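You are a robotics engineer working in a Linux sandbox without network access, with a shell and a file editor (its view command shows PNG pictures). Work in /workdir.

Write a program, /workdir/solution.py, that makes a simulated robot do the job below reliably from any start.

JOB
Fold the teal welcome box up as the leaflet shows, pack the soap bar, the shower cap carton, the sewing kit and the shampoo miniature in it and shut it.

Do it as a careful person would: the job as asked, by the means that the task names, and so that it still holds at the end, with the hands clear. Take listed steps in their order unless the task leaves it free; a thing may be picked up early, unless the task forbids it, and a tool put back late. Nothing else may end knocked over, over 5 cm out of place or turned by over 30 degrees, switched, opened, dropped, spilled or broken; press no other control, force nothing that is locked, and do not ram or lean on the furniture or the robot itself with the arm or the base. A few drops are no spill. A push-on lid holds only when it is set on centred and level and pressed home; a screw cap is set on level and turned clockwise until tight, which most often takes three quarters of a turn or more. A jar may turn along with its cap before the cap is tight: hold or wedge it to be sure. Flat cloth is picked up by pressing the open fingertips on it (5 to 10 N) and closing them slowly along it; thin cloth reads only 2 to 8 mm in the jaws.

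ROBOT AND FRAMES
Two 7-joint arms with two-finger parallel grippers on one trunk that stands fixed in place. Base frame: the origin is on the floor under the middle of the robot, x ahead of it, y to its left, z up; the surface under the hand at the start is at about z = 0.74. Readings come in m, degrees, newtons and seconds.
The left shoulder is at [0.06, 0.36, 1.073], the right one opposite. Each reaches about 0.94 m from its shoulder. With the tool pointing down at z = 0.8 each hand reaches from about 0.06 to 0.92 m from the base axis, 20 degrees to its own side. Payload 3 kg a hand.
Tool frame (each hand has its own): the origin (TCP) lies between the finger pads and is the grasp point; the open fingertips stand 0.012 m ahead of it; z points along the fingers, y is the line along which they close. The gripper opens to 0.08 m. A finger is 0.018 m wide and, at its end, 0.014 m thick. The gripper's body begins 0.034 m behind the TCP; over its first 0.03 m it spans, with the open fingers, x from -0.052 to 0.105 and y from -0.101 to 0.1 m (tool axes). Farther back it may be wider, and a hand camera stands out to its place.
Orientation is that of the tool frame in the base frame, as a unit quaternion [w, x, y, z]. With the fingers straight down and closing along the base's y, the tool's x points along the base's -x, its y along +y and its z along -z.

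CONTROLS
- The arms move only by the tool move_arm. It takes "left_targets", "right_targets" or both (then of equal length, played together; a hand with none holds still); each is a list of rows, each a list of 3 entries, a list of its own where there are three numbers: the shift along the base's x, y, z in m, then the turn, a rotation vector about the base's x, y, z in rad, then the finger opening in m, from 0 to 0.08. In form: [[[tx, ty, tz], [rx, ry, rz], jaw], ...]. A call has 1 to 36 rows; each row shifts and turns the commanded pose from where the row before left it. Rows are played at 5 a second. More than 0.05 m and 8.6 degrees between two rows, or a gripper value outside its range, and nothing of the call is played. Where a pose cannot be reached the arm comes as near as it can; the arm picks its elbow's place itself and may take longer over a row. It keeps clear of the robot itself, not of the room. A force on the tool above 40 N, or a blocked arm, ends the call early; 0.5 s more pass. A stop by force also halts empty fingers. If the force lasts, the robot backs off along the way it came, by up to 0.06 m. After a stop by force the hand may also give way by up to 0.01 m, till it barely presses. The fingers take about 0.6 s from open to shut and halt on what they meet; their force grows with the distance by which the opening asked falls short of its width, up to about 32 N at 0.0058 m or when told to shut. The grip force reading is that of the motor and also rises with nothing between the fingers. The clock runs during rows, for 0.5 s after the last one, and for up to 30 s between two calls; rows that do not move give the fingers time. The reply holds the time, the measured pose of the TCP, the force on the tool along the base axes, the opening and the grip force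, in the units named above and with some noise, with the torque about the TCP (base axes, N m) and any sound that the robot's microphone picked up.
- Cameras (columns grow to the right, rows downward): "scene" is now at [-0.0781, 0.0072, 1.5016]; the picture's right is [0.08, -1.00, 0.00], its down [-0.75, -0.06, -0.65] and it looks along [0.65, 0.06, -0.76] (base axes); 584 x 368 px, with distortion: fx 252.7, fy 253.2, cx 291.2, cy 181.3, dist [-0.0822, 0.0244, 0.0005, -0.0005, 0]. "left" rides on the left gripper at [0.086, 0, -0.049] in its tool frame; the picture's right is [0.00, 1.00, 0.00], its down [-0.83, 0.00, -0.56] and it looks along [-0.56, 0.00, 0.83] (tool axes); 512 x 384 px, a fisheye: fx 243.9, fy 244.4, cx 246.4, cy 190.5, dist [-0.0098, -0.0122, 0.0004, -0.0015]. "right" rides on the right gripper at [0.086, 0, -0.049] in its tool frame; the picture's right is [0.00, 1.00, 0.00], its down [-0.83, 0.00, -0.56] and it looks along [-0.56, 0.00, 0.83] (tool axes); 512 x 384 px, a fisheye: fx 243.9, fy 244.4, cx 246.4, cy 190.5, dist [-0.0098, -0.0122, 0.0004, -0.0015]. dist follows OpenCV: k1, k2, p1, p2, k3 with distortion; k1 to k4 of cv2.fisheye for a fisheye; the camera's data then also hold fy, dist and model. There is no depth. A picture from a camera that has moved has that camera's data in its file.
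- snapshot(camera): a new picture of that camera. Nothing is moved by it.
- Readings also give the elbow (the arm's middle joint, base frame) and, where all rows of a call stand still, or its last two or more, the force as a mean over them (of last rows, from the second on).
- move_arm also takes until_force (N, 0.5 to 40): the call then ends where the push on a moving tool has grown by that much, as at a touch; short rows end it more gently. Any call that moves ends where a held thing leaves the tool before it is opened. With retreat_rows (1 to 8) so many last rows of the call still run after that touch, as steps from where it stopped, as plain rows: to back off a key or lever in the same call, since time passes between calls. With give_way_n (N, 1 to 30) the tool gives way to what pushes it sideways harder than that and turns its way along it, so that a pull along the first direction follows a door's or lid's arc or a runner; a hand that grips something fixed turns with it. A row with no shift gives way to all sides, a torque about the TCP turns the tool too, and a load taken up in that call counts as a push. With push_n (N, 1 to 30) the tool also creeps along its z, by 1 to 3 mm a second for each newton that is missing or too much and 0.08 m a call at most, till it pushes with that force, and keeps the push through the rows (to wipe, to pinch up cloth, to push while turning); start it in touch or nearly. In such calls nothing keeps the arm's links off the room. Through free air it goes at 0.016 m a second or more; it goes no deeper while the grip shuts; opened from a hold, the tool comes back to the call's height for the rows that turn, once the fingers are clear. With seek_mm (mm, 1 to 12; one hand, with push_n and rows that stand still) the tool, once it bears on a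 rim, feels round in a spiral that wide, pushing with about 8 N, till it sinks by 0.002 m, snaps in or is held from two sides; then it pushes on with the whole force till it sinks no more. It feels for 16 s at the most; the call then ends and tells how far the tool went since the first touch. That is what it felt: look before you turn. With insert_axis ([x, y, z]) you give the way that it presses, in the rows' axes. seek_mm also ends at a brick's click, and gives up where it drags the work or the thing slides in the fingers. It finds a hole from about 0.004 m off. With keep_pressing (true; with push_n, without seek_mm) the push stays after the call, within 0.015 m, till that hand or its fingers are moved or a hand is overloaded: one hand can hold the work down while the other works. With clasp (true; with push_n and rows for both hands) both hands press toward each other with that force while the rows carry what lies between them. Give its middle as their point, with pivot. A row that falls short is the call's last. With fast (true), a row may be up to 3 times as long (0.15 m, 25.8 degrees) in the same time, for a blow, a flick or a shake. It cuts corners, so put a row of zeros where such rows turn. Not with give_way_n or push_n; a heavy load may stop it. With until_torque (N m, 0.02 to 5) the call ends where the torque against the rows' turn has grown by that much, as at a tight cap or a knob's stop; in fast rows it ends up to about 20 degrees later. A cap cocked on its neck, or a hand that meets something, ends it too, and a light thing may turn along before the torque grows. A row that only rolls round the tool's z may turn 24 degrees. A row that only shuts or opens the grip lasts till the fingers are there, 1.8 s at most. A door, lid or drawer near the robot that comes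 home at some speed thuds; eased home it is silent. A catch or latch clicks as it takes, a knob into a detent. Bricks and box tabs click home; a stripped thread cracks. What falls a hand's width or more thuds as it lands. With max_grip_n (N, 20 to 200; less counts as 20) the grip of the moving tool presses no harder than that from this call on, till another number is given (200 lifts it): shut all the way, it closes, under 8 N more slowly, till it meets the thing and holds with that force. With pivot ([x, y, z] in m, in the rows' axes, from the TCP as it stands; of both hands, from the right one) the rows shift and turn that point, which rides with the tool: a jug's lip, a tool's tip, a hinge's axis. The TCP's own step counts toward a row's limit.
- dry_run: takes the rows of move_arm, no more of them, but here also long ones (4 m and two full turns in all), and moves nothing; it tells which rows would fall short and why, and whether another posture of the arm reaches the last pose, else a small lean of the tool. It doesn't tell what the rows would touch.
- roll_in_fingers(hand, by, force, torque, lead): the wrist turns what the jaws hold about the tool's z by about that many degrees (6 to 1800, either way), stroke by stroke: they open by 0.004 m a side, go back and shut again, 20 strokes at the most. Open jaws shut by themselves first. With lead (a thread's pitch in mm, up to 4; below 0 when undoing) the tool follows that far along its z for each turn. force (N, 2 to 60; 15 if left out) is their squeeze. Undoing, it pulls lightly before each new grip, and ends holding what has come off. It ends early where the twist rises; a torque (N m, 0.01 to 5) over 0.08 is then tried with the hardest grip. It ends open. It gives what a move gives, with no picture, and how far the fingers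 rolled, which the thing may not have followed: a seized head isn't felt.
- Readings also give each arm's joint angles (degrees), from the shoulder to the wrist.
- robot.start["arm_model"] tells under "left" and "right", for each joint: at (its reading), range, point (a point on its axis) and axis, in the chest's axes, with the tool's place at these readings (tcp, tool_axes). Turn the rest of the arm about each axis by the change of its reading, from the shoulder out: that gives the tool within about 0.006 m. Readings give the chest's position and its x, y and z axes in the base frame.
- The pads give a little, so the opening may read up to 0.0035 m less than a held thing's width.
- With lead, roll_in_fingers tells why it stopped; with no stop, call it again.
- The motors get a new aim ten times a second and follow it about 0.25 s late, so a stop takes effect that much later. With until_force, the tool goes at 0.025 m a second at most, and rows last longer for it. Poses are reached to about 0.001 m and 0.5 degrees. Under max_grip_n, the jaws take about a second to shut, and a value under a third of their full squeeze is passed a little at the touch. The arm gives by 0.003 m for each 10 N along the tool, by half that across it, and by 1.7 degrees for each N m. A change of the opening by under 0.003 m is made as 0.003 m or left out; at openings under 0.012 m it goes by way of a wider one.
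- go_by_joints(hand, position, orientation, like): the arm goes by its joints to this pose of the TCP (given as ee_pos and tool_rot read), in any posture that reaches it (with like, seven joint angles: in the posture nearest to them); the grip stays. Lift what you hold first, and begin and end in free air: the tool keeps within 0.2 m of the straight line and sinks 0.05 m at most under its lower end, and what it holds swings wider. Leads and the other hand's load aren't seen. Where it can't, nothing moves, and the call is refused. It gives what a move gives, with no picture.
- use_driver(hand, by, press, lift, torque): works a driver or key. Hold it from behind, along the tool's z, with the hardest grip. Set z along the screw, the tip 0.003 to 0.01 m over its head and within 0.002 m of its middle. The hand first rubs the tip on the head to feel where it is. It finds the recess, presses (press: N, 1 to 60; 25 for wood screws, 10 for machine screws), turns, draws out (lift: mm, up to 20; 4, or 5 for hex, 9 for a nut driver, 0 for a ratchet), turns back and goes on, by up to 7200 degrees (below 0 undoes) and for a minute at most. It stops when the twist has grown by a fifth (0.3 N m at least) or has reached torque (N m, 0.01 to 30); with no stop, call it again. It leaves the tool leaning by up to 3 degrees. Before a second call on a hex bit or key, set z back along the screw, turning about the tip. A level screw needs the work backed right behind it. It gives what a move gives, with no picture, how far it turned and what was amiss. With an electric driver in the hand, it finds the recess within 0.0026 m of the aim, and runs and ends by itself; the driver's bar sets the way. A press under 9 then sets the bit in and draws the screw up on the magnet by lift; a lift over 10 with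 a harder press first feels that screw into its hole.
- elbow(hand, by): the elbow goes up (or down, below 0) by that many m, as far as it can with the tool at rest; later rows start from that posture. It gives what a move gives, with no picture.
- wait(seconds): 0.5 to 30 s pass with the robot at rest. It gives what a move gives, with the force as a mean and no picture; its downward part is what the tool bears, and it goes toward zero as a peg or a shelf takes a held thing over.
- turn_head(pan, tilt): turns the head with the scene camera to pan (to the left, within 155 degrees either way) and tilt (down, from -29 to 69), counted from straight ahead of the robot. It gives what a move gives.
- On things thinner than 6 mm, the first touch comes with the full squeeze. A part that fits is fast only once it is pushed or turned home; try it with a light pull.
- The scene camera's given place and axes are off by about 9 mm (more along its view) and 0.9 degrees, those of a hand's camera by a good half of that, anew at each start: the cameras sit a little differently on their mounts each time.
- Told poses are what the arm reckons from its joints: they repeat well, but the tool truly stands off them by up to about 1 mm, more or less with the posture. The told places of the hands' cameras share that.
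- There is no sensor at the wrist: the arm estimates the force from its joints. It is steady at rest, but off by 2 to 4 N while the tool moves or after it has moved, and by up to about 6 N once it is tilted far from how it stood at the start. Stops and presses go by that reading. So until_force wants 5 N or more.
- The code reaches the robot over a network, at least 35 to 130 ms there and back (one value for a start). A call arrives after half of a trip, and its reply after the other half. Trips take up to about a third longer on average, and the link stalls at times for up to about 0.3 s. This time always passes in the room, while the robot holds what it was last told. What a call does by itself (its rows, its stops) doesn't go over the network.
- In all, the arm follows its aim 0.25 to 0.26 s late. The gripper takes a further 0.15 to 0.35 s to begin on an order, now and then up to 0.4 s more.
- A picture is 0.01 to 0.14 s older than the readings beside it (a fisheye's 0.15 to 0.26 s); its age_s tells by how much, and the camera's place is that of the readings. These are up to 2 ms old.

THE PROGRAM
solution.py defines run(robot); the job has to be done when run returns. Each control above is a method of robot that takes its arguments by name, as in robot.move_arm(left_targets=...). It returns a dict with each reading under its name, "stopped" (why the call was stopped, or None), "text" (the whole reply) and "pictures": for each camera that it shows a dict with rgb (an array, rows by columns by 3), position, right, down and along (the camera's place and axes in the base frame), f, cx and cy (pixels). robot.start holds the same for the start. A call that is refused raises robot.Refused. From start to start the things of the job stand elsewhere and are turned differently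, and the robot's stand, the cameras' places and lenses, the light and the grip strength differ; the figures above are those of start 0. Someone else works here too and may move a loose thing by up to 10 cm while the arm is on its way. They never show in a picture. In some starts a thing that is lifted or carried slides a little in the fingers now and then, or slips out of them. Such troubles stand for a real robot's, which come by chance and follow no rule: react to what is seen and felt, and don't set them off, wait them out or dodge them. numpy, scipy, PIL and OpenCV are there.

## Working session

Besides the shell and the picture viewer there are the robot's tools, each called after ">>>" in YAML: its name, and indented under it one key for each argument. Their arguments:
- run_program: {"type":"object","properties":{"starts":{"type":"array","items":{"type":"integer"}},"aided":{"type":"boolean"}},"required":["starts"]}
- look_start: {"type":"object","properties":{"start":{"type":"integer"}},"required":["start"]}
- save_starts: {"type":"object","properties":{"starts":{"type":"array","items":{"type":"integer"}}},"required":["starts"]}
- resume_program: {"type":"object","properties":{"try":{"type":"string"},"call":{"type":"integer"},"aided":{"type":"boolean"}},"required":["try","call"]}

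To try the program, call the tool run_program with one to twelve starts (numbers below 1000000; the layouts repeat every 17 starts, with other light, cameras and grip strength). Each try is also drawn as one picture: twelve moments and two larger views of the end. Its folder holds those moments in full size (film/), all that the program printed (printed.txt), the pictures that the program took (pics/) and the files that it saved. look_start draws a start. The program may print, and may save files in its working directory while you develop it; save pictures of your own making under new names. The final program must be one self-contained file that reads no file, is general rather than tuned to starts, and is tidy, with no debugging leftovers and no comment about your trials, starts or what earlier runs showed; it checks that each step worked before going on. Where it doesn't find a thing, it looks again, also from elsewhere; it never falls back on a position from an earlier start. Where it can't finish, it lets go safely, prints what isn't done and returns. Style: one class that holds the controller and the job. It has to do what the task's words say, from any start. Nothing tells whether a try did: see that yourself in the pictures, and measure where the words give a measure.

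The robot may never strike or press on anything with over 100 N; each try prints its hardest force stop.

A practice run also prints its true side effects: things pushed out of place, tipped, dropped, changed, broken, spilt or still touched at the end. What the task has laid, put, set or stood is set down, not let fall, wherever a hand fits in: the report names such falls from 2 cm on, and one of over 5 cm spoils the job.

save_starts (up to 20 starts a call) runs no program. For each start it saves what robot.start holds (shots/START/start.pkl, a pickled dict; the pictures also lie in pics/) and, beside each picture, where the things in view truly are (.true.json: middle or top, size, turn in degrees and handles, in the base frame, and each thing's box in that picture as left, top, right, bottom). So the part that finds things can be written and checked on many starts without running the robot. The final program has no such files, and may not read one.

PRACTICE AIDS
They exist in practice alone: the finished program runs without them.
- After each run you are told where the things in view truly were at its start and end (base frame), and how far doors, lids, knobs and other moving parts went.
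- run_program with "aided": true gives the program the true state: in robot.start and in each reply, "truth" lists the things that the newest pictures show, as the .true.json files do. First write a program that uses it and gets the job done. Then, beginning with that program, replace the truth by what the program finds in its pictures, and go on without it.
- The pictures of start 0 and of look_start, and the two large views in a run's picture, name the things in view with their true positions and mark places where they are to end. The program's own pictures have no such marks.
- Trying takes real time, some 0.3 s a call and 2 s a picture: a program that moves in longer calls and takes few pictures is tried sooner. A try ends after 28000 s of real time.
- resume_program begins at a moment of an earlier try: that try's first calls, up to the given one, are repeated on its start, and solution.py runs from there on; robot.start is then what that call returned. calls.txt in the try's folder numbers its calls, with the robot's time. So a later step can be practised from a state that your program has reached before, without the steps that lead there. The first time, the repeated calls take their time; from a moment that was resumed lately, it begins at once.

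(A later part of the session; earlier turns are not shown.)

>>> run_program:
  starts: [17,19,20,21,22,24,25,27]
  aided: true

```text
start 17: the program ran to its end; ended at 713 s after 379 calls; force stops 2, the hardest at 40 N; side effects: welcome box front is still touched; welcome box inner is still touched; picture: runs/079_start17/film.png
truly, at the start (base frame, m): teal welcome box middle [0.593, -0.138, 0.741], turned 149.0 degrees; soap bar middle [0.491, 0.291, 0.752], turned 42.0 degrees; teal welcome box inside top [0.592, -0.14, 0.743], turned 149.0 degrees; shower cap carton middle [0.565, 0.35, 0.752], turned 33.0 degrees; sewing kit middle [0.543, 0.226, 0.752], turned 35.0 degrees; shampoo miniature middle [0.616, 0.282, 0.752], turned 44.0 degrees; teal welcome box left side middle [0.693, -0.199, 0.741], turned to 0.0 degrees (shut 90.0, open 0.0); teal welcome box left back ear middle [0.652, -0.266, 0.741], turned to 0.0 degrees (shut 90.0, open 0.0); amenity tray middle [0.554, 0.287, 0.745], turned 38.0 degrees; teal welcome box back wall middle [0.552, -0.207, 0.741], turned to -0.0 degrees (shut 90.0, open 0.0); teal welcome box left front ear middle [0.735, -0.129, 0.741], turned to -0.0 degrees (shut 90.0, open 0.0); teal welcome box left lid wing middle [0.603, -0.328, 0.741], turned to 0.0 degrees (shut 90.0, open 0.0); teal welcome box front wall middle [0.634, -0.07, 0.741], turned to -0.0 degrees (shut 90.0, open 0.0); teal welcome box lid middle [0.513, -0.271, 0.741], turned to -0.0 degrees (shut 90.0, open 0.0); teal welcome box wall top middle [0.646, -0.05, 0.741], turned to 0.0 degrees (shut 90.0, open 0.0); teal welcome box inner wall middle [0.658, -0.03, 0.741], turned to 0.0 degrees (shut 90.0, open 0.0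)
truly, at the end (base frame, m): teal welcome box middle [0.529, -0.202, 0.741], turned -160.0 degrees; soap bar middle [0.491, 0.291, 0.752], turned 42.0 degrees; teal welcome box inside top [0.53, -0.204, 0.743], turned -160.0 degrees; shower cap carton middle [0.565, 0.35, 0.752], turned 33.0 degrees; sewing kit middle [0.543, 0.226, 0.752], turned 35.0 degrees; shampoo miniature middle [0.616, 0.282, 0.752], turned 44.0 degrees; teal welcome box inner wall middle [0.514, -0.16, 0.764], turned to 57.3 degrees (shut 90.0, open 0.0); teal welcome box front wall middle [0.509, -0.146, 0.762], turned to 88.5 degrees (shut 90.0, open 0.0); teal welcome box wall top middle [0.51, -0.149, 0.782], turned to 97.7 degrees (shut 90.0, open 0.0); teal welcome box left front ear middle [0.577, -0.126, 0.762], turned to 89.5 degrees (shut 90.0, open 0.0); teal welcome box right front ear middle [0.444, -0.173, 0.762], turned to 89.5 degrees (shut 90.0, open 0.0); teal welcome box left side middle [0.62, -0.169, 0.762], turned to 90.6 degrees (shut 90.0, open 0.0); teal welcome box right side middle [0.439, -0.235, 0.762], turned to 90.8 degrees (shut 90.0, open 0.0); teal welcome box left back ear middle [0.618, -0.232, 0.762], turned to 84.5 degrees (shut 90.0, open 0.0); teal welcome box right back ear middle [0.48, -0.281, 0.762], turned to 86.4 degrees (shut 90.0, open 0.0); teal welcome box back wall middle [0.556, -0.277, 0.742], turned to 0.0 degrees (shut 90.0, open 0.0)
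truly, parts that move: teal welcome box left side turns from 90 (shut) to 0 (open) degrees: 0 at the start, 0 to 151.5 on the way, 90.6 at the end; teal welcome box left back ear turns from 90 (shut) to 0 (open) degrees: 0 at the start, -48.9 to 143.4 on the way, 84.5 at the end; teal welcome box back wall turns from 90 (shut) to 0 (open) degrees: -0 at the start, -0.1 to 2.4 on the way, 0 at the end; teal welcome box left front ear turns from 90 (shut) to 0 (open) degrees: -0 at the start, -48.9 to 148.7 on the way, 89.5 at the end; teal welcome box left lid wing turns from 90 (shut) to 0 (open) degrees: 0 at the start, 0 to 0.1 on the way, 0.1 at the end; teal welcome box front wall turns from 90 (shut) to 0 (open) degrees: -0 at the start, -0 to 91 on the way, 88.5 at the end; teal welcome box lid turns from 90 (shut) to 0 (open) degrees: -0 at the start, -0 to 0.1 on the way, 0.1 at the end; teal welcome box wall top turns from 90 (shut) to 0 (open) degrees: 0 at the start, -0.2 to 98.5 on the way, 97.7 at the end

start 19: the program ran to its end; ended at 1312 s after 771 calls; force stops 1, the hardest at 40 N; side effects: none; picture: runs/079_start19/film.png
truly, at the start (base frame, m): teal welcome box middle [0.547, -0.031, 0.741], turned -132.0 degrees; soap bar middle [0.717, 0.282, 0.752], turned -128.0 degrees; teal welcome box inside top [0.548, -0.032, 0.743], turned -132.0 degrees; shower cap carton middle [0.654, 0.212, 0.752], turned -137.0 degrees; sewing kit middle [0.654, 0.338, 0.752], turned -135.0 degrees; shampoo miniature middle [0.592, 0.27, 0.752], turned -126.0 degrees; teal welcome box right side middle [0.468, -0.118, 0.741], turned to 0.0 degrees (shut 90.0, open 0.0); teal welcome box right front ear middle [0.408, -0.063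, 0.741], turned to -0.0 degrees (shut 90.0, open 0.0); teal welcome box front wall middle [0.488, 0.022, 0.741], turned to -0.0 degrees (shut 90.0, open 0.0); teal welcome box wall top middle [0.47, 0.038, 0.741], turned to 0.0 degrees (shut 90.0, open 0.0); teal welcome box right back ear middle [0.527, -0.171, 0.741], turned to 0.0 degrees (shut 90.0, open 0.0); teal welcome box inner wall middle [0.453, 0.054, 0.741], turned to 0.0 degrees (shut 90.0, open 0.0); teal welcome box back wall middle [0.606, -0.085, 0.741], turned to -0.0 degrees (shut 90.0, open 0.0); amenity tray middle [0.654, 0.276, 0.745], turned -132.0 degrees; teal welcome box left side middle [0.626, 0.056, 0.741], turned to 0.0 degrees (shut 90.0, open 0.0); teal welcome box left front ear middle [0.565, 0.11, 0.741], turned to -0.0 degrees (shut 90.0, open 0.0)
truly, at the end (base frame, m): teal welcome box middle [0.531, -0.164, 0.741], turned -161.0 degrees; teal welcome box inside top [0.532, -0.166, 0.743], turned -161.0 degrees; teal welcome box back wall middle [0.551, -0.221, 0.762], turned to 86.9 degrees (shut 90.0, open 0.0); teal welcome box right lid wing middle [0.447, -0.198, 0.768], turned to 94.8 degrees (shut 90.0, open 0.0); teal welcome box right side middle [0.44, -0.196, 0.762], turned to 90.2 degrees (shut 90.0, open 0.0); amenity tray middle [0.656, 0.279, 0.745], turned -132.0 degrees; teal welcome box lid middle [0.534, -0.171, 0.783], turned to 92.9 degrees (shut 90.0, open 0.0)
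truly, parts that move: teal welcome box right side turns from 90 (shut) to 0 (open) degrees: 0 at the start, 0 to 155.5 on the way, 90.2 at the end; teal welcome box right front ear turns from 90 (shut) to 0 (open) degrees: -0 at the start, -62.4 to 148.2 on the way, 89.5 at the end; teal welcome box front wall turns from 90 (shut) to 0 (open) degrees: -0 at the start, -0.7 to 90.9 on the way, 89.3 at the end; teal welcome box wall top turns from 90 (shut) to 0 (open) degrees: 0 at the start, -0.2 to 98.4 on the way, 86.5 at the end; teal welcome box right back ear turns from 90 (shut) to 0 (open) degrees: 0 at the start, -62.4 to 142.2 on the way, 89.3 at the end; teal welcome box inner wall turns from 90 (shut) to 0 (open) degrees: 0 at the start, -1.2 to 108.4 on the way, 93.1 at the end; teal welcome box back wall turns from 90 (shut) to 0 (open) degrees: -0 at the start, -0.1 to 90.6 on the way, 86.9 at the end; teal welcome box left side turns from 90 (shut) to 0 (open) degrees: 0 at the start, 0 to 153.2 on the way, 90.5 at the end

start 20: the program ran to its end; ended at 1200 s after 681 calls; force stops 1, the hardest at 40 N; side effects: none; picture: runs/079_start20/film.png
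truly, at the start (base frame, m): teal welcome box middle [0.417, -0.181, 0.741], turned 89.0 degrees; soap bar middle [0.442, 0.247, 0.752], turned 32.0 degrees; teal welcome box inside top [0.416, -0.181, 0.743], turned 89.0 degrees; shower cap carton middle [0.525, 0.292, 0.752], turned 23.0 degrees; sewing kit middle [0.483, 0.173, 0.752], turned 25.0 degrees; shampoo miniature middle [0.564, 0.217, 0.752], turned 34.0 degrees; amenity tray middle [0.504, 0.232, 0.745], turned 28.0 degrees; box leaflet middle [0.847, -0.099, 0.873], turned -100.0 degrees; teal welcome box inner wall middle [0.545, -0.184, 0.741], turned to 0.0 degrees (shut 90.0, open 0.0); teal welcome box wall top middle [0.521, -0.183, 0.741], turned to 0.0 degrees (shut 90.0, open 0.0); teal welcome box right front ear middle [0.501, -0.066, 0.741], turned to 0.0 degrees (shut 90.0, open 0.0); teal welcome box front wall middle [0.497, -0.183, 0.741], turned to 0.0 degrees (shut 90.0, open 0.0); teal welcome box left front ear middle [0.497, -0.3, 0.741], turned to 0.0 degrees (shut 90.0, open 0.0); teal welcome box right side middle [0.42, -0.064, 0.741], turned to -0.0 degrees (shut 90.0, open 0.0); teal welcome box left side middle [0.415, -0.298, 0.741], turned to -0.0 degrees (shut 90.0, open 0.0); teal welcome box right back ear middle [0.341, -0.063, 0.741], turned to 0.0 degrees (shut 90.0, open 0.0)
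truly, at the end (base frame, m): teal welcome box middle [0.493, -0.164, 0.741], turned -161.0 degrees; teal welcome box inside top [0.493, -0.166, 0.743], turned -161.0 degrees; teal welcome box back wall middle [0.513, -0.221, 0.762], turned to 86.9 degrees (shut 90.0, open 0.0); amenity tray middle [0.504, 0.232, 0.745], turned 28.0 degrees; teal welcome box right lid wing middle [0.409, -0.199, 0.768], turned to 97.1 degrees (shut 90.0, open 0.0); teal welcome box right side middle [0.402, -0.196, 0.762], turned to 90.9 degrees (shut 90.0, open 0.0); teal welcome box lid middle [0.495, -0.171, 0.783], turned to 92.6 degrees (shut 90.0, open 0.0); plant bay light switch middle [0.81, -0.655, 1.084], turned to 18.0 degrees (shut 0.0, open 18.0); teal welcome box wall top middle [0.474, -0.112, 0.783], turned to 81.0 degrees (shut 90.0, open 0.0); teal welcome box lid flap middle [0.477, -0.119, 0.767], turned to 85.5 degrees (shut 90.0, open 0.0)
truly, parts that move: teal welcome box inner wall turns from 90 (shut) to 0 (open) degrees: 0 at the start, -1.2 to 108.9 on the way, 99 at the end; teal welcome box wall top turns from 90 (shut) to 0 (open) degrees: 0 at the start, -0.2 to 98.7 on the way, 81 at the end; teal welcome box right front ear turns from 90 (shut) to 0 (open) degrees: 0 at the start, -61.6 to 148 on the way, 89.5 at the end; teal welcome box front wall turns from 90 (shut) to 0 (open) degrees: 0 at the start, 0 to 90.8 on the way, 89.4 at the end; teal welcome box left front ear turns from 90 (shut) to 0 (open) degrees: 0 at the start, -59.6 to 146.1 on the way, 89.5 at the end; teal welcome box right side turns from 90 (shut) to 0 (open) degrees: -0 at the start, -0 to 155.2 on the way, 90.9 at the end; teal welcome box left side turns from 90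 (shut) to 0 (open) degrees: -0 at the start, -0 to 154.7 on the way, 90.6 at the end; teal welcome box right back ear turns from 90 (shut) to 0 (open) degrees: 0 at the start, -61.6 to 145.2 on the way, 89.3 at the end

start 21: the program ran to its end; ended at 745 s after 416 calls; force stops 1, the hardest at 40 N; side effects: none; picture: runs/079_start21/film.png
truly, at the start (base frame, m): teal welcome box middle [0.496, -0.241, 0.741], turned -175.0 degrees; soap bar middle [0.632, 0.102, 0.752], turned 163.0 degrees; teal welcome box inside top [0.496, -0.242, 0.743], turned -175.0 degrees; shower cap carton middle [0.544, 0.136, 0.752], turned 154.0 degrees; sewing kit middle [0.662, 0.181, 0.752], turned 156.0 degrees; shampoo miniature middle [0.576, 0.214, 0.752], turned 165.0 degrees; teal welcome box front wall middle [0.488, -0.161, 0.741], turned to -0.0 degrees (shut 90.0, open 0.0); teal welcome box wall top middle [0.486, -0.137, 0.741], turned to 0.0 degrees (shut 90.0, open 0.0); teal welcome box inner wall middle [0.484, -0.114, 0.741], turned to 0.0 degrees (shut 90.0, open 0.0); teal welcome box right side middle [0.379, -0.252, 0.741], turned to -0.0 degrees (shut 90.0, open 0.0); teal welcome box right front ear middle [0.372, -0.17, 0.741], turned to -0.0 degrees (shut 90.0, open 0.0); teal welcome box back wall middle [0.503, -0.32, 0.741], turned to -0.0 degrees (shut 90.0, open 0.0); teal welcome box left side middle [0.612, -0.23, 0.741], turned to 0.0 degrees (shut 90.0, open 0.0); teal welcome box left front ear middle [0.604, -0.149, 0.741], turned to -0.0 degrees (shut 90.0, open 0.0); teal welcome box right back ear middle [0.387, -0.33, 0.741], turned to 0.0 degrees (shut 90.0, open 0.0); teal welcome box left back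 ear middle [0.619, -0.308, 0.741], turned to 0.0 degrees (shut 90.0, open 0.0)
truly, at the end (base frame, m): teal welcome box middle [0.54, -0.188, 0.742], turned -160.0 degrees; soap bar middle [0.632, 0.102, 0.752], turned 163.0 degrees; teal welcome box inside top [0.541, -0.19, 0.743], turned -160.0 degrees; shower cap carton middle [0.544, 0.136, 0.752], turned 154.0 degrees; sewing kit middle [0.662, 0.181, 0.752], turned 156.0 degrees; shampoo miniature middle [0.576, 0.214, 0.752], turned 165.0 degrees; teal welcome box wall top middle [0.521, -0.136, 0.784], turned to 70.3 degrees (shut 90.0, open 0.0); teal welcome box inner wall middle [0.522, -0.139, 0.765], turned to 107.7 degrees (shut 90.0, open 0.0); teal welcome box right side middle [0.45, -0.222, 0.762], turned to 90.4 degrees (shut 90.0, open 0.0); teal welcome box front wall middle [0.52, -0.133, 0.762], turned to 89.6 degrees (shut 90.0, open 0.0); teal welcome box right back ear middle [0.492, -0.268, 0.762], turned to 84.9 degrees (shut 90.0, open 0.0); teal welcome box back wall middle [0.568, -0.263, 0.742], turned to -0.1 degrees (shut 90.0, open 0.0); teal welcome box left back ear middle [0.629, -0.217, 0.762], turned to 84.7 degrees (shut 90.0, open 0.0); teal welcome box left side middle [0.631, -0.155, 0.762], turned to 90.3 degrees (shut 90.0, open 0.0); teal welcome box lid middle [0.594, -0.333, 0.742], turned to 0.3 degrees (shut 90.0, open 0.0); teal welcome box right lid wing middle [0.494, -0.372, 0.742], turned to 0.1 degrees (shut 90.0, open 0.0)
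truly, parts that move: teal welcome box front wall turns from 90 (shut) to 0 (open) degrees: -0 at the start, -0 to 90.8 on the way, 89.6 at the end; teal welcome box wall top turns from 90 (shut) to 0 (open) degrees: 0 at the start, -0.2 to 98.8 on the way, 70.3 at the end; teal welcome box inner wall turns from 90 (shut) to 0 (open) degrees: 0 at the start, -1.1 to 107.7 on the way, 107.7 at the end; teal welcome box right side turns from 90 (shut) to 0 (open) degrees: -0 at the start, -0 to 155.6 on the way, 90.4 at the end; teal welcome box right front ear turns from 90 (shut) to 0 (open) degrees: -0 at the start, -62.7 to 146.8 on the way, 89.5 at the end; teal welcome box back wall turns from 90 (shut) to 0 (open) degrees: -0 at the start, -0.1 to 1.5 on the way, -0.1 at the end; teal welcome box left side turns from 90 (shut) to 0 (open) degrees: 0 at the start, 0 to 153.5 on the way, 90.3 at the end; teal welcome box left front ear turns from 90 (shut) to 0 (open) degrees: -0 at the start, -55.9 to 146.5 on the way, 89.5 at the end

start 22: the program ran to its end; ended at 1139 s after 702 calls; force stops 0; side effects: none; picture: runs/079_start22/film.png
truly, at the start (base frame, m): teal welcome box middle [0.605, -0.351, 0.741], turned -9.0 degrees; soap bar middle [0.594, 0.169, 0.752], turned -49.0 degrees; teal welcome box inside top [0.605, -0.349, 0.743], turned -9.0 degrees; shower cap carton middle [0.651, 0.094, 0.752], turned -58.0 degrees; sewing kit middle [0.527, 0.118, 0.752], turned -56.0 degrees; shampoo miniature middle [0.582, 0.044, 0.752], turned -47.0 degrees; amenity tray middle [0.589, 0.106, 0.745], turned -53.0 degrees; teal welcome box left back ear middle [0.503, -0.254, 0.741], turned to 0.0 degrees (shut 90.0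, open 0.0); teal welcome box left side middle [0.49, -0.332, 0.741], turned to 0.0 degrees (shut 90.0, open 0.0); teal welcome box back wall middle [0.618, -0.272, 0.741], turned to -0.0 degrees (shut 90.0, open 0.0); teal welcome box left lid wing middle [0.525, -0.179, 0.741], turned to 0.0 degrees (shut 90.0, open 0.0); teal welcome box lid middle [0.63, -0.199, 0.741], turned to -0.0 degrees (shut 90.0, open 0.0); teal welcome box left front ear middle [0.477, -0.412, 0.741], turned to -0.0 degrees (shut 90.0, open 0.0); teal welcome box front wall middle [0.592, -0.43, 0.741], turned to -0.0 degrees (shut 90.0, open 0.0); teal welcome box lid flap middle [0.641, -0.13, 0.741], turned to -0.0 degrees (shut 90.0, open 0.0); teal welcome box wall top middle [0.588, -0.453, 0.741], turned to 0.0 degrees (shut 90.0, open 0.0)
truly, at the end (base frame, m): teal welcome box middle [0.544, -0.195, 0.741], turned -161.0 degrees; soap bar middle [0.488, -0.216, 0.751], turned -71.0 degrees; teal welcome box inside top [0.545, -0.196, 0.743], turned -161.0 degrees; shower cap carton middle [0.6, -0.177, 0.751], turned -71.0 degrees; sewing kit middle [0.538, -0.18, 0.751], turned 19.0 degrees; shampoo miniature middle [0.557, -0.233, 0.751], turned 19.0 degrees; teal welcome box right back ear middle [0.494, -0.273, 0.762], turned to 85.0 degrees (shut 90.0, open 0.0); teal welcome box wall top middle [0.526, -0.142, 0.783], turned to 79.1 degrees (shut 90.0, open 0.0); teal welcome box right side middle [0.453, -0.226, 0.762], turned to 90.8 degrees (shut 90.0, open 0.0); teal welcome box inner wall middle [0.527, -0.146, 0.764], turned to 99.7 degrees (shut 90.0, open 0.0); teal welcome box front wall middle [0.525, -0.139, 0.762], turned to 89.4 degrees (shut 90.0, open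 0.0); teal welcome box back wall middle [0.571, -0.27, 0.741], turned to 0.0 degrees (shut 90.0, open 0.0); teal welcome box left back ear middle [0.632, -0.225, 0.762], turned to 85.9 degrees (shut 90.0, open 0.0); teal welcome box left side middle [0.635, -0.163, 0.762], turned to 90.7 degrees (shut 90.0, open 0.0); teal welcome box right lid wing middle [0.511, -0.372, 0.756], turned to 97.6 degrees (shut 90.0, open 0.0); teal welcome box lid middle [0.595, -0.341, 0.742], turned to -0.0 degrees (shut 90.0, open 0.0)
truly, parts that move: teal welcome box left back ear turns from 90 (shut) to 0 (open) degrees: 0 at the start, -54.5 to 145.8 on the way, 85.9 at the end; teal welcome box left side turns from 90 (shut) to 0 (open) degrees: 0 at the start, 0 to 153.1 on the way, 90.7 at the end; teal welcome box back wall turns from 90 (shut) to 0 (open) degrees: -0 at the start, -0.1 to 2.2 on the way, 0 at the end; teal welcome box left lid wing turns from 90 (shut) to 0 (open) degrees: 0 at the start, 0 to 163.8 on the way, 98 at the end; teal welcome box lid turns from 90 (shut) to 0 (open) degrees: -0 at the start, -0.1 to 0.1 on the way, -0 at the end; teal welcome box left front ear turns from 90 (shut) to 0 (open) degrees: -0 at the start, -54.5 to 145.6 on the way, 89.5 at the end; teal welcome box front wall turns from 90 (shut) to 0 (open) degrees: -0 at the start, -0 to 90.7 on the way, 89.4 at the end; teal welcome box lid flap turns from 90 (shut) to 0 (open) degrees: -0 at the start, -0 to 95.8 on the way, 55.6 at the end

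start 24: the program ran to its end; ended at 474 s after 252 calls; force stops 3, the hardest at 40 N; side effects: welcome box lid is still touched; picture: runs/079_start24/film.png
truly, at the start (base frame, m): teal welcome box middle [0.565, -0.285, 0.741], turned -159.0 degrees; soap bar middle [0.578, 0.156, 0.752], turned -54.0 degrees; teal welcome box inside top [0.565, -0.287, 0.743], turned -159.0 degrees; shower cap carton middle [0.628, 0.076, 0.752], turned -63.0 degrees; sewing kit middle [0.507, 0.111, 0.752], turned -61.0 degrees; shampoo miniature middle [0.555, 0.032, 0.752], turned -52.0 degrees; teal welcome box right side middle [0.456, -0.328, 0.741], turned to 0.0 degrees (shut 90.0, open 0.0); teal welcome box right back ear middle [0.485, -0.401, 0.741], turned to 0.0 degrees (shut 90.0, open 0.0); teal welcome box right front ear middle [0.426, -0.252, 0.741], turned to -0.0 degrees (shut 90.0, open 0.0); teal welcome box back wall middle [0.594, -0.359, 0.741], turned to -0.0 degrees (shut 90.0, open 0.0); teal welcome box front wall middle [0.536, -0.211, 0.741], turned to -0.0 degrees (shut 90.0, open 0.0); teal welcome box right lid wing middle [0.522, -0.47, 0.741], turned to 0.0 degrees (shut 90.0, open 0.0); teal welcome box wall top middle [0.527, -0.188, 0.741], turned to 0.0 degrees (shut 90.0, open 0.0); teal welcome box lid middle [0.621, -0.429, 0.741], turned to -0.0 degrees (shut 90.0, open 0.0); teal welcome box inner wall middle [0.519, -0.167, 0.741], turned to 0.0 degrees (shut 90.0, open 0.0); teal welcome box left side middle [0.674, -0.242, 0.741], turned to 0.0 degrees (shut 90.0, open 0.0)
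truly, at the end (base frame, m): teal welcome box middle [0.586, -0.26, 0.742], turned -160.0 degrees; soap bar middle [0.578, 0.156, 0.752], turned -54.0 degrees; teal welcome box inside top [0.587, -0.262, 0.743], turned -160.0 degrees; shower cap carton middle [0.628, 0.076, 0.752], turned -63.0 degrees; sewing kit middle [0.507, 0.111, 0.752], turned -61.0 degrees; shampoo miniature middle [0.555, 0.032, 0.752], turned -52.0 degrees; teal welcome box lid middle [0.639, -0.406, 0.741], turned to 0.0 degrees (shut 90.0, open 0.0); teal welcome box back wall middle [0.613, -0.335, 0.741], turned to -0.0 degrees (shut 90.0, open 0.0); teal welcome box lid flap middle [0.663, -0.472, 0.741], turned to 0.0 degrees (shut 90.0, open 0.0); teal welcome box right lid wing middle [0.539, -0.444, 0.741], turned to 0.0 degrees (shut 90.0, open 0.0); teal welcome box right back ear middle [0.537, -0.339, 0.762], turned to 86.3 degrees (shut 90.0, open 0.0); teal welcome box left lid wing middle [0.74, -0.372, 0.741], turned to 0.0 degrees (shut 90.0, open 0.0); teal welcome box left back ear middle [0.676, -0.289, 0.763], turned to 85.6 degrees (shut 90.0, open 0.0); teal welcome box inner wall middle [0.543, -0.141, 0.742], turned to 0.1 degrees (shut 90.0, open 0.0); teal welcome box wall top middle [0.551, -0.163, 0.742], turned to -0.1 degrees (shut 90.0, open 0.0); teal welcome box front wall middle [0.559, -0.185, 0.742], turned to -0.0 degrees (shut 90.0, open 0.0)
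truly, parts that move: teal welcome box right side turns from 90 (shut) to 0 (open) degrees: 0 at the start, 0 to 156 on the way, 88.8 at the end; teal welcome box right back ear turns from 90 (shut) to 0 (open) degrees: 0 at the start, -64 to 146.4 on the way, 86.3 at the end; teal welcome box right front ear turns from 90 (shut) to 0 (open) degrees: -0 at the start, -64.1 to 0.1 on the way, -35.5 at the end; teal welcome box back wall turns from 90 (shut) to 0 (open) degrees: -0 at the start, -0 to -0 on the way, -0 at the end; teal welcome box front wall turns from 90 (shut) to 0 (open) degrees: -0 at the start, -0 to 0.1 on the way, -0 at the end; teal welcome box right lid wing turns from 90 (shut) to 0 (open) degrees: 0 at the start, 0 to 0 on the way, 0 at the end; teal welcome box wall top turns from 90 (shut) to 0 (open) degrees: 0 at the start, -0.2 to 0 on the way, -0.1 at the end; teal welcome box lid turns from 90 (shut) to 0 (open) degrees: -0 at the start, -0 to -0 on the way, 0 at the end

start 25: the program ran to its end; ended at 1166 s after 692 calls; force stops 2, the hardest at 40 N; side effects: none; picture: runs/079_start25/film.png
truly, at the start (base frame, m): teal welcome box middle [0.625, -0.157, 0.741], turned 165.0 degrees; soap bar middle [0.695, 0.19, 0.752], turned -141.0 degrees; teal welcome box inside top [0.624, -0.159, 0.743], turned 165.0 degrees; shower cap carton middle [0.618, 0.136, 0.752], turned -150.0 degrees; sewing kit middle [0.646, 0.258, 0.752], turned -148.0 degrees; shampoo miniature middle [0.57, 0.206, 0.752], turned -139.0 degrees; amenity tray middle [0.632, 0.198, 0.745], turned -145.0 degrees; teal welcome box right back ear middle [0.491, -0.204, 0.741], turned to 0.0 degrees (shut 90.0, open 0.0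); teal welcome box back wall middle [0.604, -0.234, 0.741], turned to -0.0 degrees (shut 90.0, open 0.0); teal welcome box right lid wing middle [0.481, -0.282, 0.741], turned to 0.0 degrees (shut 90.0, open 0.0); teal welcome box lid middle [0.585, -0.307, 0.741], turned to -0.0 degrees (shut 90.0, open 0.0); teal welcome box right side middle [0.511, -0.127, 0.741], turned to 0.0 degrees (shut 90.0, open 0.0); teal welcome box lid flap middle [0.567, -0.374, 0.741], turned to -0.0 degrees (shut 90.0, open 0.0); teal welcome box left lid wing middle [0.688, -0.336, 0.741], turned to 0.0 degrees (shut 90.0, open 0.0); teal welcome box left back ear middle [0.717, -0.264, 0.741], turned to 0.0 degrees (shut 90.0, open 0.0); teal welcome box right front ear middle [0.532, -0.049, 0.741], turned to -0.0 degrees (shut 90.0, open 0.0)
truly, at the end (base frame, m): teal welcome box middle [0.537, -0.178, 0.741], turned -160.0 degrees; teal welcome box inside top [0.538, -0.18, 0.743], turned -160.0 degrees; teal welcome box right lid wing middle [0.454, -0.214, 0.768], turned to 95.7 degrees (shut 90.0, open 0.0); teal welcome box back wall middle [0.558, -0.235, 0.762], turned to 86.9 degrees (shut 90.0, open 0.0); teal welcome box right side middle [0.447, -0.211, 0.762], turned to 90.6 degrees (shut 90.0, open 0.0); teal welcome box lid middle [0.54, -0.185, 0.783], turned to 92.7 degrees (shut 90.0, open 0.0); amenity tray middle [0.632, 0.198, 0.745], turned -145.0 degrees; teal welcome box wall top middle [0.518, -0.126, 0.783], turned to 82.1 degrees (shut 90.0, open 0.0); teal welcome box lid flap middle [0.521, -0.133, 0.767], turned to 85.9 degrees (shut 90.0, open 0.0); teal welcome box inner wall middle [0.519, -0.129, 0.763], turned to 97.5 degrees (shut 90.0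, open 0.0); teal welcome box front wall middle [0.517, -0.123, 0.762], turned to 89.4 degrees (shut 90.0, open 0.0)
truly, parts that move: teal welcome box right back ear turns from 90 (shut) to 0 (open) degrees: 0 at the start, -63.9 to 144.1 on the way, 89.3 at the end; teal welcome box back wall turns from 90 (shut) to 0 (open) degrees: -0 at the start, -0.1 to 90.6 on the way, 86.9 at the end; teal welcome box right lid wing turns from 90 (shut) to 0 (open) degrees: 0 at the start, 0 to 162.1 on the way, 95.7 at the end; teal welcome box lid turns from 90 (shut) to 0 (open) degrees: -0 at the start, -0 to 92.8 on the way, 92.7 at the end; teal welcome box right side turns from 90 (shut) to 0 (open) degrees: 0 at the start, 0 to 156 on the way, 90.6 at the end; teal welcome box lid flap turns from 90 (shut) to 0 (open) degrees: -0 at the start, -0 to 99.8 on the way, 85.9 at the end; teal welcome box left lid wing turns from 90 (shut) to 0 (open) degrees: 0 at the start, 0 to 163.1 on the way, 96.3 at the end; teal welcome box left back ear turns from 90 (shut) to 0 (open) degrees: 0 at the start, -45.7 to 145 on the way, 89.3 at the end

start 27: the program ran to its end; ended at 1267 s after 737 calls; force stops 1, the hardest at 40 N; side effects: none; picture: runs/079_start27/film.png
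truly, at the start (base frame, m): teal welcome box middle [0.627, -0.144, 0.741], turned -86.0 degrees; soap bar middle [0.773, 0.148, 0.752], turned -116.0 degrees; teal welcome box inside top [0.628, -0.144, 0.743], turned -86.0 degrees; shower cap carton middle [0.727, 0.066, 0.752], turned -125.0 degrees; sewing kit middle [0.7, 0.189, 0.752], turned -123.0 degrees; shampoo miniature middle [0.654, 0.109, 0.752], turned -114.0 degrees; amenity tray middle [0.713, 0.128, 0.745], turned -120.0 degrees; teal welcome box right side middle [0.636, -0.261, 0.741], turned to 0.0 degrees (shut 90.0, open 0.0); teal welcome box right back ear middle [0.714, -0.255, 0.741], turned to 0.0 degrees (shut 90.0, open 0.0); teal welcome box right front ear middle [0.554, -0.267, 0.741], turned to -0.0 degrees (shut 90.0, open 0.0); teal welcome box back wall middle [0.706, -0.138, 0.741], turned to -0.0 degrees (shut 90.0, open 0.0); teal welcome box front wall middle [0.547, -0.15, 0.741], turned to -0.0 degrees (shut 90.0, open 0.0); teal welcome box right lid wing middle [0.791, -0.239, 0.741], turned to 0.0 degrees (shut 90.0, open 0.0); teal welcome box wall top middle [0.523, -0.152, 0.741], turned to 0.0 degrees (shut 90.0, open 0.0); teal welcome box lid middle [0.781, -0.133, 0.741], turned to -0.0 degrees (shut 90.0, open 0.0); teal welcome box inner wall middle [0.5, -0.154, 0.741], turned to 0.0 degrees (shut 90.0, open 0.0)
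truly, at the end (base frame, m): teal welcome box middle [0.527, -0.157, 0.741], turned -163.0 degrees; teal welcome box inside top [0.528, -0.158, 0.743], turned -163.0 degrees; teal welcome box back wall middle [0.545, -0.214, 0.762], turned to 86.9 degrees (shut 90.0, open 0.0); teal welcome box right lid wing middle [0.442, -0.188, 0.768], turned to 95.6 degrees (shut 90.0, open 0.0); teal welcome box right side middle [0.435, -0.185, 0.762], turned to 90.7 degrees (shut 90.0, open 0.0); teal welcome box lid middle [0.529, -0.163, 0.783], turned to 93.0 degrees (shut 90.0, open 0.0)
truly, parts that move: teal welcome box right side turns from 90 (shut) to 0 (open) degrees: 0 at the start, 0 to 154.9 on the way, 90.7 at the end; teal welcome box right back ear turns from 90 (shut) to 0 (open) degrees: 0 at the start, -60.5 to 144.6 on the way, 89.3 at the end; teal welcome box right front ear turns from 90 (shut) to 0 (open) degrees: -0 at the start, -60.6 to 147.1 on the way, 89.5 at the end; teal welcome box back wall turns from 90 (shut) to 0 (open) degrees: -0 at the start, -0.1 to 90.6 on the way, 86.9 at the end; teal welcome box front wall turns from 90 (shut) to 0 (open) degrees: -0 at the start, -0 to 90.7 on the way, 89.3 at the end; teal welcome box right lid wing turns from 90 (shut) to 0 (open) degrees: 0 at the start, 0 to 161.9 on the way, 95.6 at the end; teal welcome box wall top turns from 90 (shut) to 0 (open) degrees: 0 at the start, -0.2 to 98.1 on the way, 89.3 at the end; teal welcome box lid turns from 90 (shut) to 0 (open) degrees: -0 at the start, -0 to 93.1 on the way, 93 at the end
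```

```bash
cd /workdir
for s in 17 21 24 22; do echo "=== $s"; tail -n 32 runs/079_start$s/log.txt | cut -c1-190; done
```

```text
=== 17
#192 locate LS,RS  | 529,-199,-160 
#197 cal   | 529,-199,-160 
#200 cal   | 529,-199,-160 
#203 cal   | 529,-199,-160 
== fold_ears #205
   posture #221 ['fold_ears', 'fold_ear'] right [ -3.  -7.  12. 167.   7.  12.  -8.] room 7 [ -4.  -7.  13. 167.   8.  12.  -9.]
#231 locate lbe,rbe  | 529,-200,-160 LS=86 RS=88 lbe=85 rbe=87
   unseen right front ear
#259 locate lfe,rfe  | 529,-199,-160 lfe=88
== roll_front #259
#283 locate IW,WT 8 8 7 7 6 10 9 8 6 | 529,-199,-160 WT=7
#309 locate IW,WT 1 5 5 5 4 3 2 6 | 529,-200,-160 WT=20
#326 lift 0 L [   0.5 -121.3    6.4] F[ 3 -4  0] w40.7 g2 | 529,-200,-160 rfe=86
#328 lift 1 L [   0.3 -113.8   27.1] F[ 1 -4  1] w40.3 g1 | 529,-200,-160 FW=7 WT=27 IW=4
#330 lift 2 L [   0.1 -105.3   44.8] F[ 0 -1 -1] w40.3 g1 | 529,-200,-160 FW=14 WT=32 IW=6
#332 lift 3 L [  0.2 -95.5  56.9] F[ 1 -1 -2] w40.3 g1 | 529,-200,-160 FW=24 WT=34
#334 lift 4 L [  0.3 -82.   68.4] F[-1 -3 -1] w40.7 g1 | 529,-200,-160 FW=37 WT=35
#336 lift 5 L [  0.2 -62.3  76.6] F[ 0 -4  3] w40.3 g1 | 529,-200,-160 FW=51 WT=40 IW=9
   unseen inner wall
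#346 locate FW,WT,IW  | 529,-201,-160 FW=27 WT=21
#358 up L [  0.1 -47.3  59.1] F[ 3 -6  2] w12.2 g0 | 529,-201,-160 lfe=91 rfe=90 FW=91 WT=46 BW=2
#360 flat L [ -0.8 -39.9  45.1] F[ 1 -4  6] w11.8 g0 | 530,-201,-160 lfe=98 rfe=97 WT=77 BW=-0
#362 pinch 86 L [ -0.5 -49.8  46.3] F[0 0 2] w43.3 g1 | 530,-201,-160 lfe=89 rfe=89 FW=84 WT=82
#364 pinch 92 L [ -0.4 -49.6  40.5] F[-1  0  2] w46.4 g0 | 530,-201,-160 LS=88 lfe=91 rfe=91 FW=86 WT=85
#366 pinch 105 L [ -0.2 -45.6  34.6] F[2 0 4] w39.5 g0 | 530,-201,-160 LS=90 WT=94
#368 pinch 120 L [ -0.5 -44.1  28.6] F[ 1 -2  8] w36.5 g0 | 530,-201,-160 FW=87 WT=98 IW=16
#375 pinch 135 L [ -0.7 -44.3  20.7] F[ 1 -1  5] w33.4 g1 | 530,-203,-160 RS=91 lfe=89 IW=36
#377 pinch 142 L [ -0.4 -44.2  15.1] F[ 3 -1  5] w33.8 g2 | 530,-202,-160 IW=41
   ! #378 stopped in row 6 (left hand): the held thing left the tool; the commanded pose is now the measured one
   ! #379 stopped in row 3 (left hand): the held thing left the tool; the commanded pose is now the measured one
RuntimeError('the fingers were stopped at the front wall') [('<module>', 2), ('roll_front', 633), ('lock_front', 555), ('pinch', 549)]
end #379 713.0 real 1021
=== 21
#239 locate lbe,rbe  | 540,-190,-160 LS=86 RS=88 rbe=85
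   unseen right front ear
#267 locate lfe,rfe  | 540,-190,-160 lfe=87 lbe=85
== roll_front #267
#291 locate IW,WT 7 7 5 13 12 11 10 7 6 | 540,-190,-160 WT=7
#319 locate IW,WT 7 7 5 4 3 3 2 6 | 541,-190,-160 WT=18
#336 lift 0 L [   0.5 -122.     6.5] F[ 0 -3  1] w40.7 g2 | 541,-190,-160 rfe=87
#338 lift 1 L [   0.1 -114.7   27. ] F[0 1 0] w40.5 g0 | 541,-190,-160 FW=6 WT=28 IW=3
#340 lift 2 L [  -0.1 -106.    45.1] F[-1  1 -2] w40.3 g0 | 541,-190,-160 FW=13 WT=34 IW=6
#342 lift 3 L [ -0.2 -97.8  57.6] F[ 0  3 -2] w40.3 g1 | 541,-190,-160 FW=21 WT=36
#344 lift 4 L [ -0.3 -83.1  69.2] F[ 0 -1 -1] w40.5 g1 | 542,-190,-160 FW=33 WT=40 IW=8
#346 lift 5 L [ -0.4 -64.7  76.2] F[-1 -2  2] w40.5 g1 | 542,-190,-160 FW=45 WT=47 IW=10
   unseen inner wall
#356 locate FW,WT,IW  | 542,-190,-160 FW=24 WT=25
#369 up L [ -0.1 -46.8  59.1] F[ 1 -3  1] w12.6 g0 | 542,-190,-160 lfe=91 rfe=90 FW=91 WT=48 BW=2
#371 flat L [ -0.7 -39.7  46. ] F[ 1 -1  5] w12.4 g0 | 542,-190,-160 lfe=94 rfe=93 WT=77 BW=-0
#373 pinch 86 L [ -1.2 -50.   47.2] F[-1  1  3] w42.6 g0 | 542,-190,-160 LS=88 lfe=89 rfe=89 FW=84 WT=83
#375 pinch 92 L [ -1.1 -49.5  41.2] F[0 2 4] w45.5 g0 | 542,-190,-160 FW=86 WT=86
#377 pinch 105 L [ -0.9 -45.3  34.9] F[0 2 4] w39.8 g0 | 542,-190,-160 LS=90 rfe=90 FW=88 WT=94
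#379 pinch 120 L [ -1.1 -43.9  29.1] F[0 0 7] w36.8 g0 | 542,-190,-160 WT=98 IW=16
#386 pinch 135 L [ -1.4 -44.6  23.4] F[ 1 -2  9] w33.6 g1 | 542,-190,-160 RS=90 FW=91 IW=27
#388 pinch 142 L [ -1.4 -44.1  17.3] F[1 1 7] w33.6 g2 | 542,-190,-160 IW=37
#395 shut L [ -1.1 -51.9  10.3] F[1 4 8] w22.3 g16 | 541,-188,-160 FW=88 WT=96 IW=61
#400 again L [ -1.  -55.2  12.9] F[1 2 3] w19.3 g16 | 540,-186,-160 WT=86 IW=77
#402 push 6 L [ -1.1 -54.8  10.7] F[1 1 8] w19.1 g14 | 540,-187,-160 WT=82 IW=80
#404 push 5 L [ -1.1 -54.6  10.5] F[ 0 -2 11] w20.0 g17 | 540,-187,-160 FW=91 WT=80 IW=83
#406 push 4 L [ -1.  -54.7  10.4] F[ 1 -5 14] w21.4 g17 | 540,-187,-160 lfe=93 rfe=93
#408 push 3 L [ -1.1 -54.3   9.8] F[ 1 -4 14] w23.5 g17 | 541,-188,-160 
#410 push 2 L [ -1.1 -55.    9.1] F[ 0 -4 17] w23.7 g15 | 541,-188,-160 WT=76 IW=89
#416 locate FW,WT,IW  | 540,-188,-160 lfe=90 rfe=90 WT=70 IW=108
RuntimeError('the tabs did not lock') [('<module>', 2), ('roll_front', 636)]
end #416 744.6 real 1096
=== 24
#8 cal   | 565,-285,-159 
#11 cal   | 565,-285,-159 
#14 cal   | 565,-285,-159 
== raise_sides #14
choice right left {('left', 'left'): 1831, ('left', 'right'): 966, ('right', 'left'): 9, ('right', 'right'): 24}
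#40 locate LS 12 11 11 10 9 7 7 5 10 | 560,-287,-158 LS=16
   posture #42 ['set_panel', 'fold_panel'] right [  1.  26.  10. 115.  -7.  40.  84.] room 9 [  2.  26.   9. 115.  -6.  41.  83.]
#63 locate LS 3 5 4 2 5 | 558,-288,-158 LS=57
#77 locate LS  | 555,-289,-158 LS=90 lfe=-26 lbe=-26
#88 locate LS,RS  | 584,-260,-160 
choice right right {('left', 'right'): 792, ('right', 'right'): 3}
#112 locate RS 5 12 11 10 10 9 8 7 5 | 587,-259,-161 RS=14
   ! #121 stopped in row 4 (right hand): the force on the tool passed its limit at 40 N (the readings are from after the stop); the commande
right side: the right hand was stopped
#125 locate RS  | 589,-258,-161 
   ! #134 stopped in row 6 (right hand): the force on the tool passed its limit at 40 N (the readings are from after the stop); the commande
right side: the right hand was stopped
#138 locate RS  | 592,-257,-161 
#164 locate RS 6 5 3 2 8 6 | 592,-258,-161 RS=58
   ! #172 stopped in row 9 (right hand): the force on the tool passed its limit at 40 N (the readings are from after the stop); the commande
right side: the right hand was stopped
#176 locate RS  | 616,-252,-162 RS=78 rfe=-8 rbe=-8
#190 locate RS  | 618,-252,-162 RS=93 rfe=-36 rbe=-36
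#201 locate LS,RS  | 586,-260,-160 RS=90
#206 cal   | 586,-260,-160 
#209 cal   | 586,-260,-160 
#212 cal   | 586,-260,-160 
== fold_ears #214
   unseen left back ear
#241 locate lbe,rbe  | 586,-261,-160 LS=87 rbe=86
RuntimeError(Refused('it found no way there; nothing moved')) [('<module>', 2), ('fold_ears', 615), ('fold_ear', 483), ('travel', 234), ('hover', 223)]
end #252 474.1 real 617
=== 22
#636 down L [0.6 0.7 7.8] F[1 1 1] w35.2 g20 | 544,-195,-161 
#641 pushed L [ 0.3 21.  71. ] F[ 0  0 -2] w0.0 g13 | 544,-195,-161 
#645 sewing kit [0.539, -0.18, 0.751] 19.0 0
     local [  0.2 -15.4  10.6]
#648 shampoo miniature [0.582, 0.044, 0.752] -47.0 0
     local [-114.1 -212.8   11.6]
#653 shampoo miniature [0.582, 0.044, 0.752] -47.0 0
     local [-114.1 -212.8   11.6]
#657 grasp L [-114.5 -213.1    8.9] F[0 0 0] w31.6 g20 | 544,-195,-161 
#660 over L [ 0.7 39.7 24.3] F[ 0  0 -1] w31.6 g20 | 544,-195,-161 
#662 down L [ 0.7 40.2  8.2] F[-1  0  0] w31.6 g21 | 544,-195,-161 
   ! #665 left hand out of reach, approached as far as the arm can: row 5 (row 5: the arm is stretched; short by 0.007 m and 0.0 degrees)
shampoo miniature: the left hand was stopped
#669 shampoo miniature [0.557, -0.233, 0.751] 19.0 0
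     local [ 0.6 40.6 10.6]
#674 shampoo miniature [0.557, -0.233, 0.751] 19.0 0
     local [ 0.6 40.6 10.6]
shampoo miniature: the left hand was stopped
#680 shampoo miniature [0.557, -0.233, 0.751] 19.0 0
     local [ 0.6 40.6 10.6]
#685 shampoo miniature [0.557, -0.233, 0.751] 19.0 0
     local [ 0.6 40.6 10.6]
shampoo miniature: the left hand was stopped
#691 shampoo miniature [0.557, -0.233, 0.751] 19.0 0
     local [ 0.6 40.6 10.6]
#696 shampoo miniature [0.557, -0.233, 0.751] 19.0 0
     local [ 0.6 40.6 10.6]
shampoo miniature: the left hand was stopped
#702 shampoo miniature [0.557, -0.233, 0.751] 19.0 0
     local [ 0.6 40.6 10.6]
RuntimeError('the shampoo miniature is not in its place') [('<module>', 2), ('pack', 704)]
end #702 1138.7 real 1546
```

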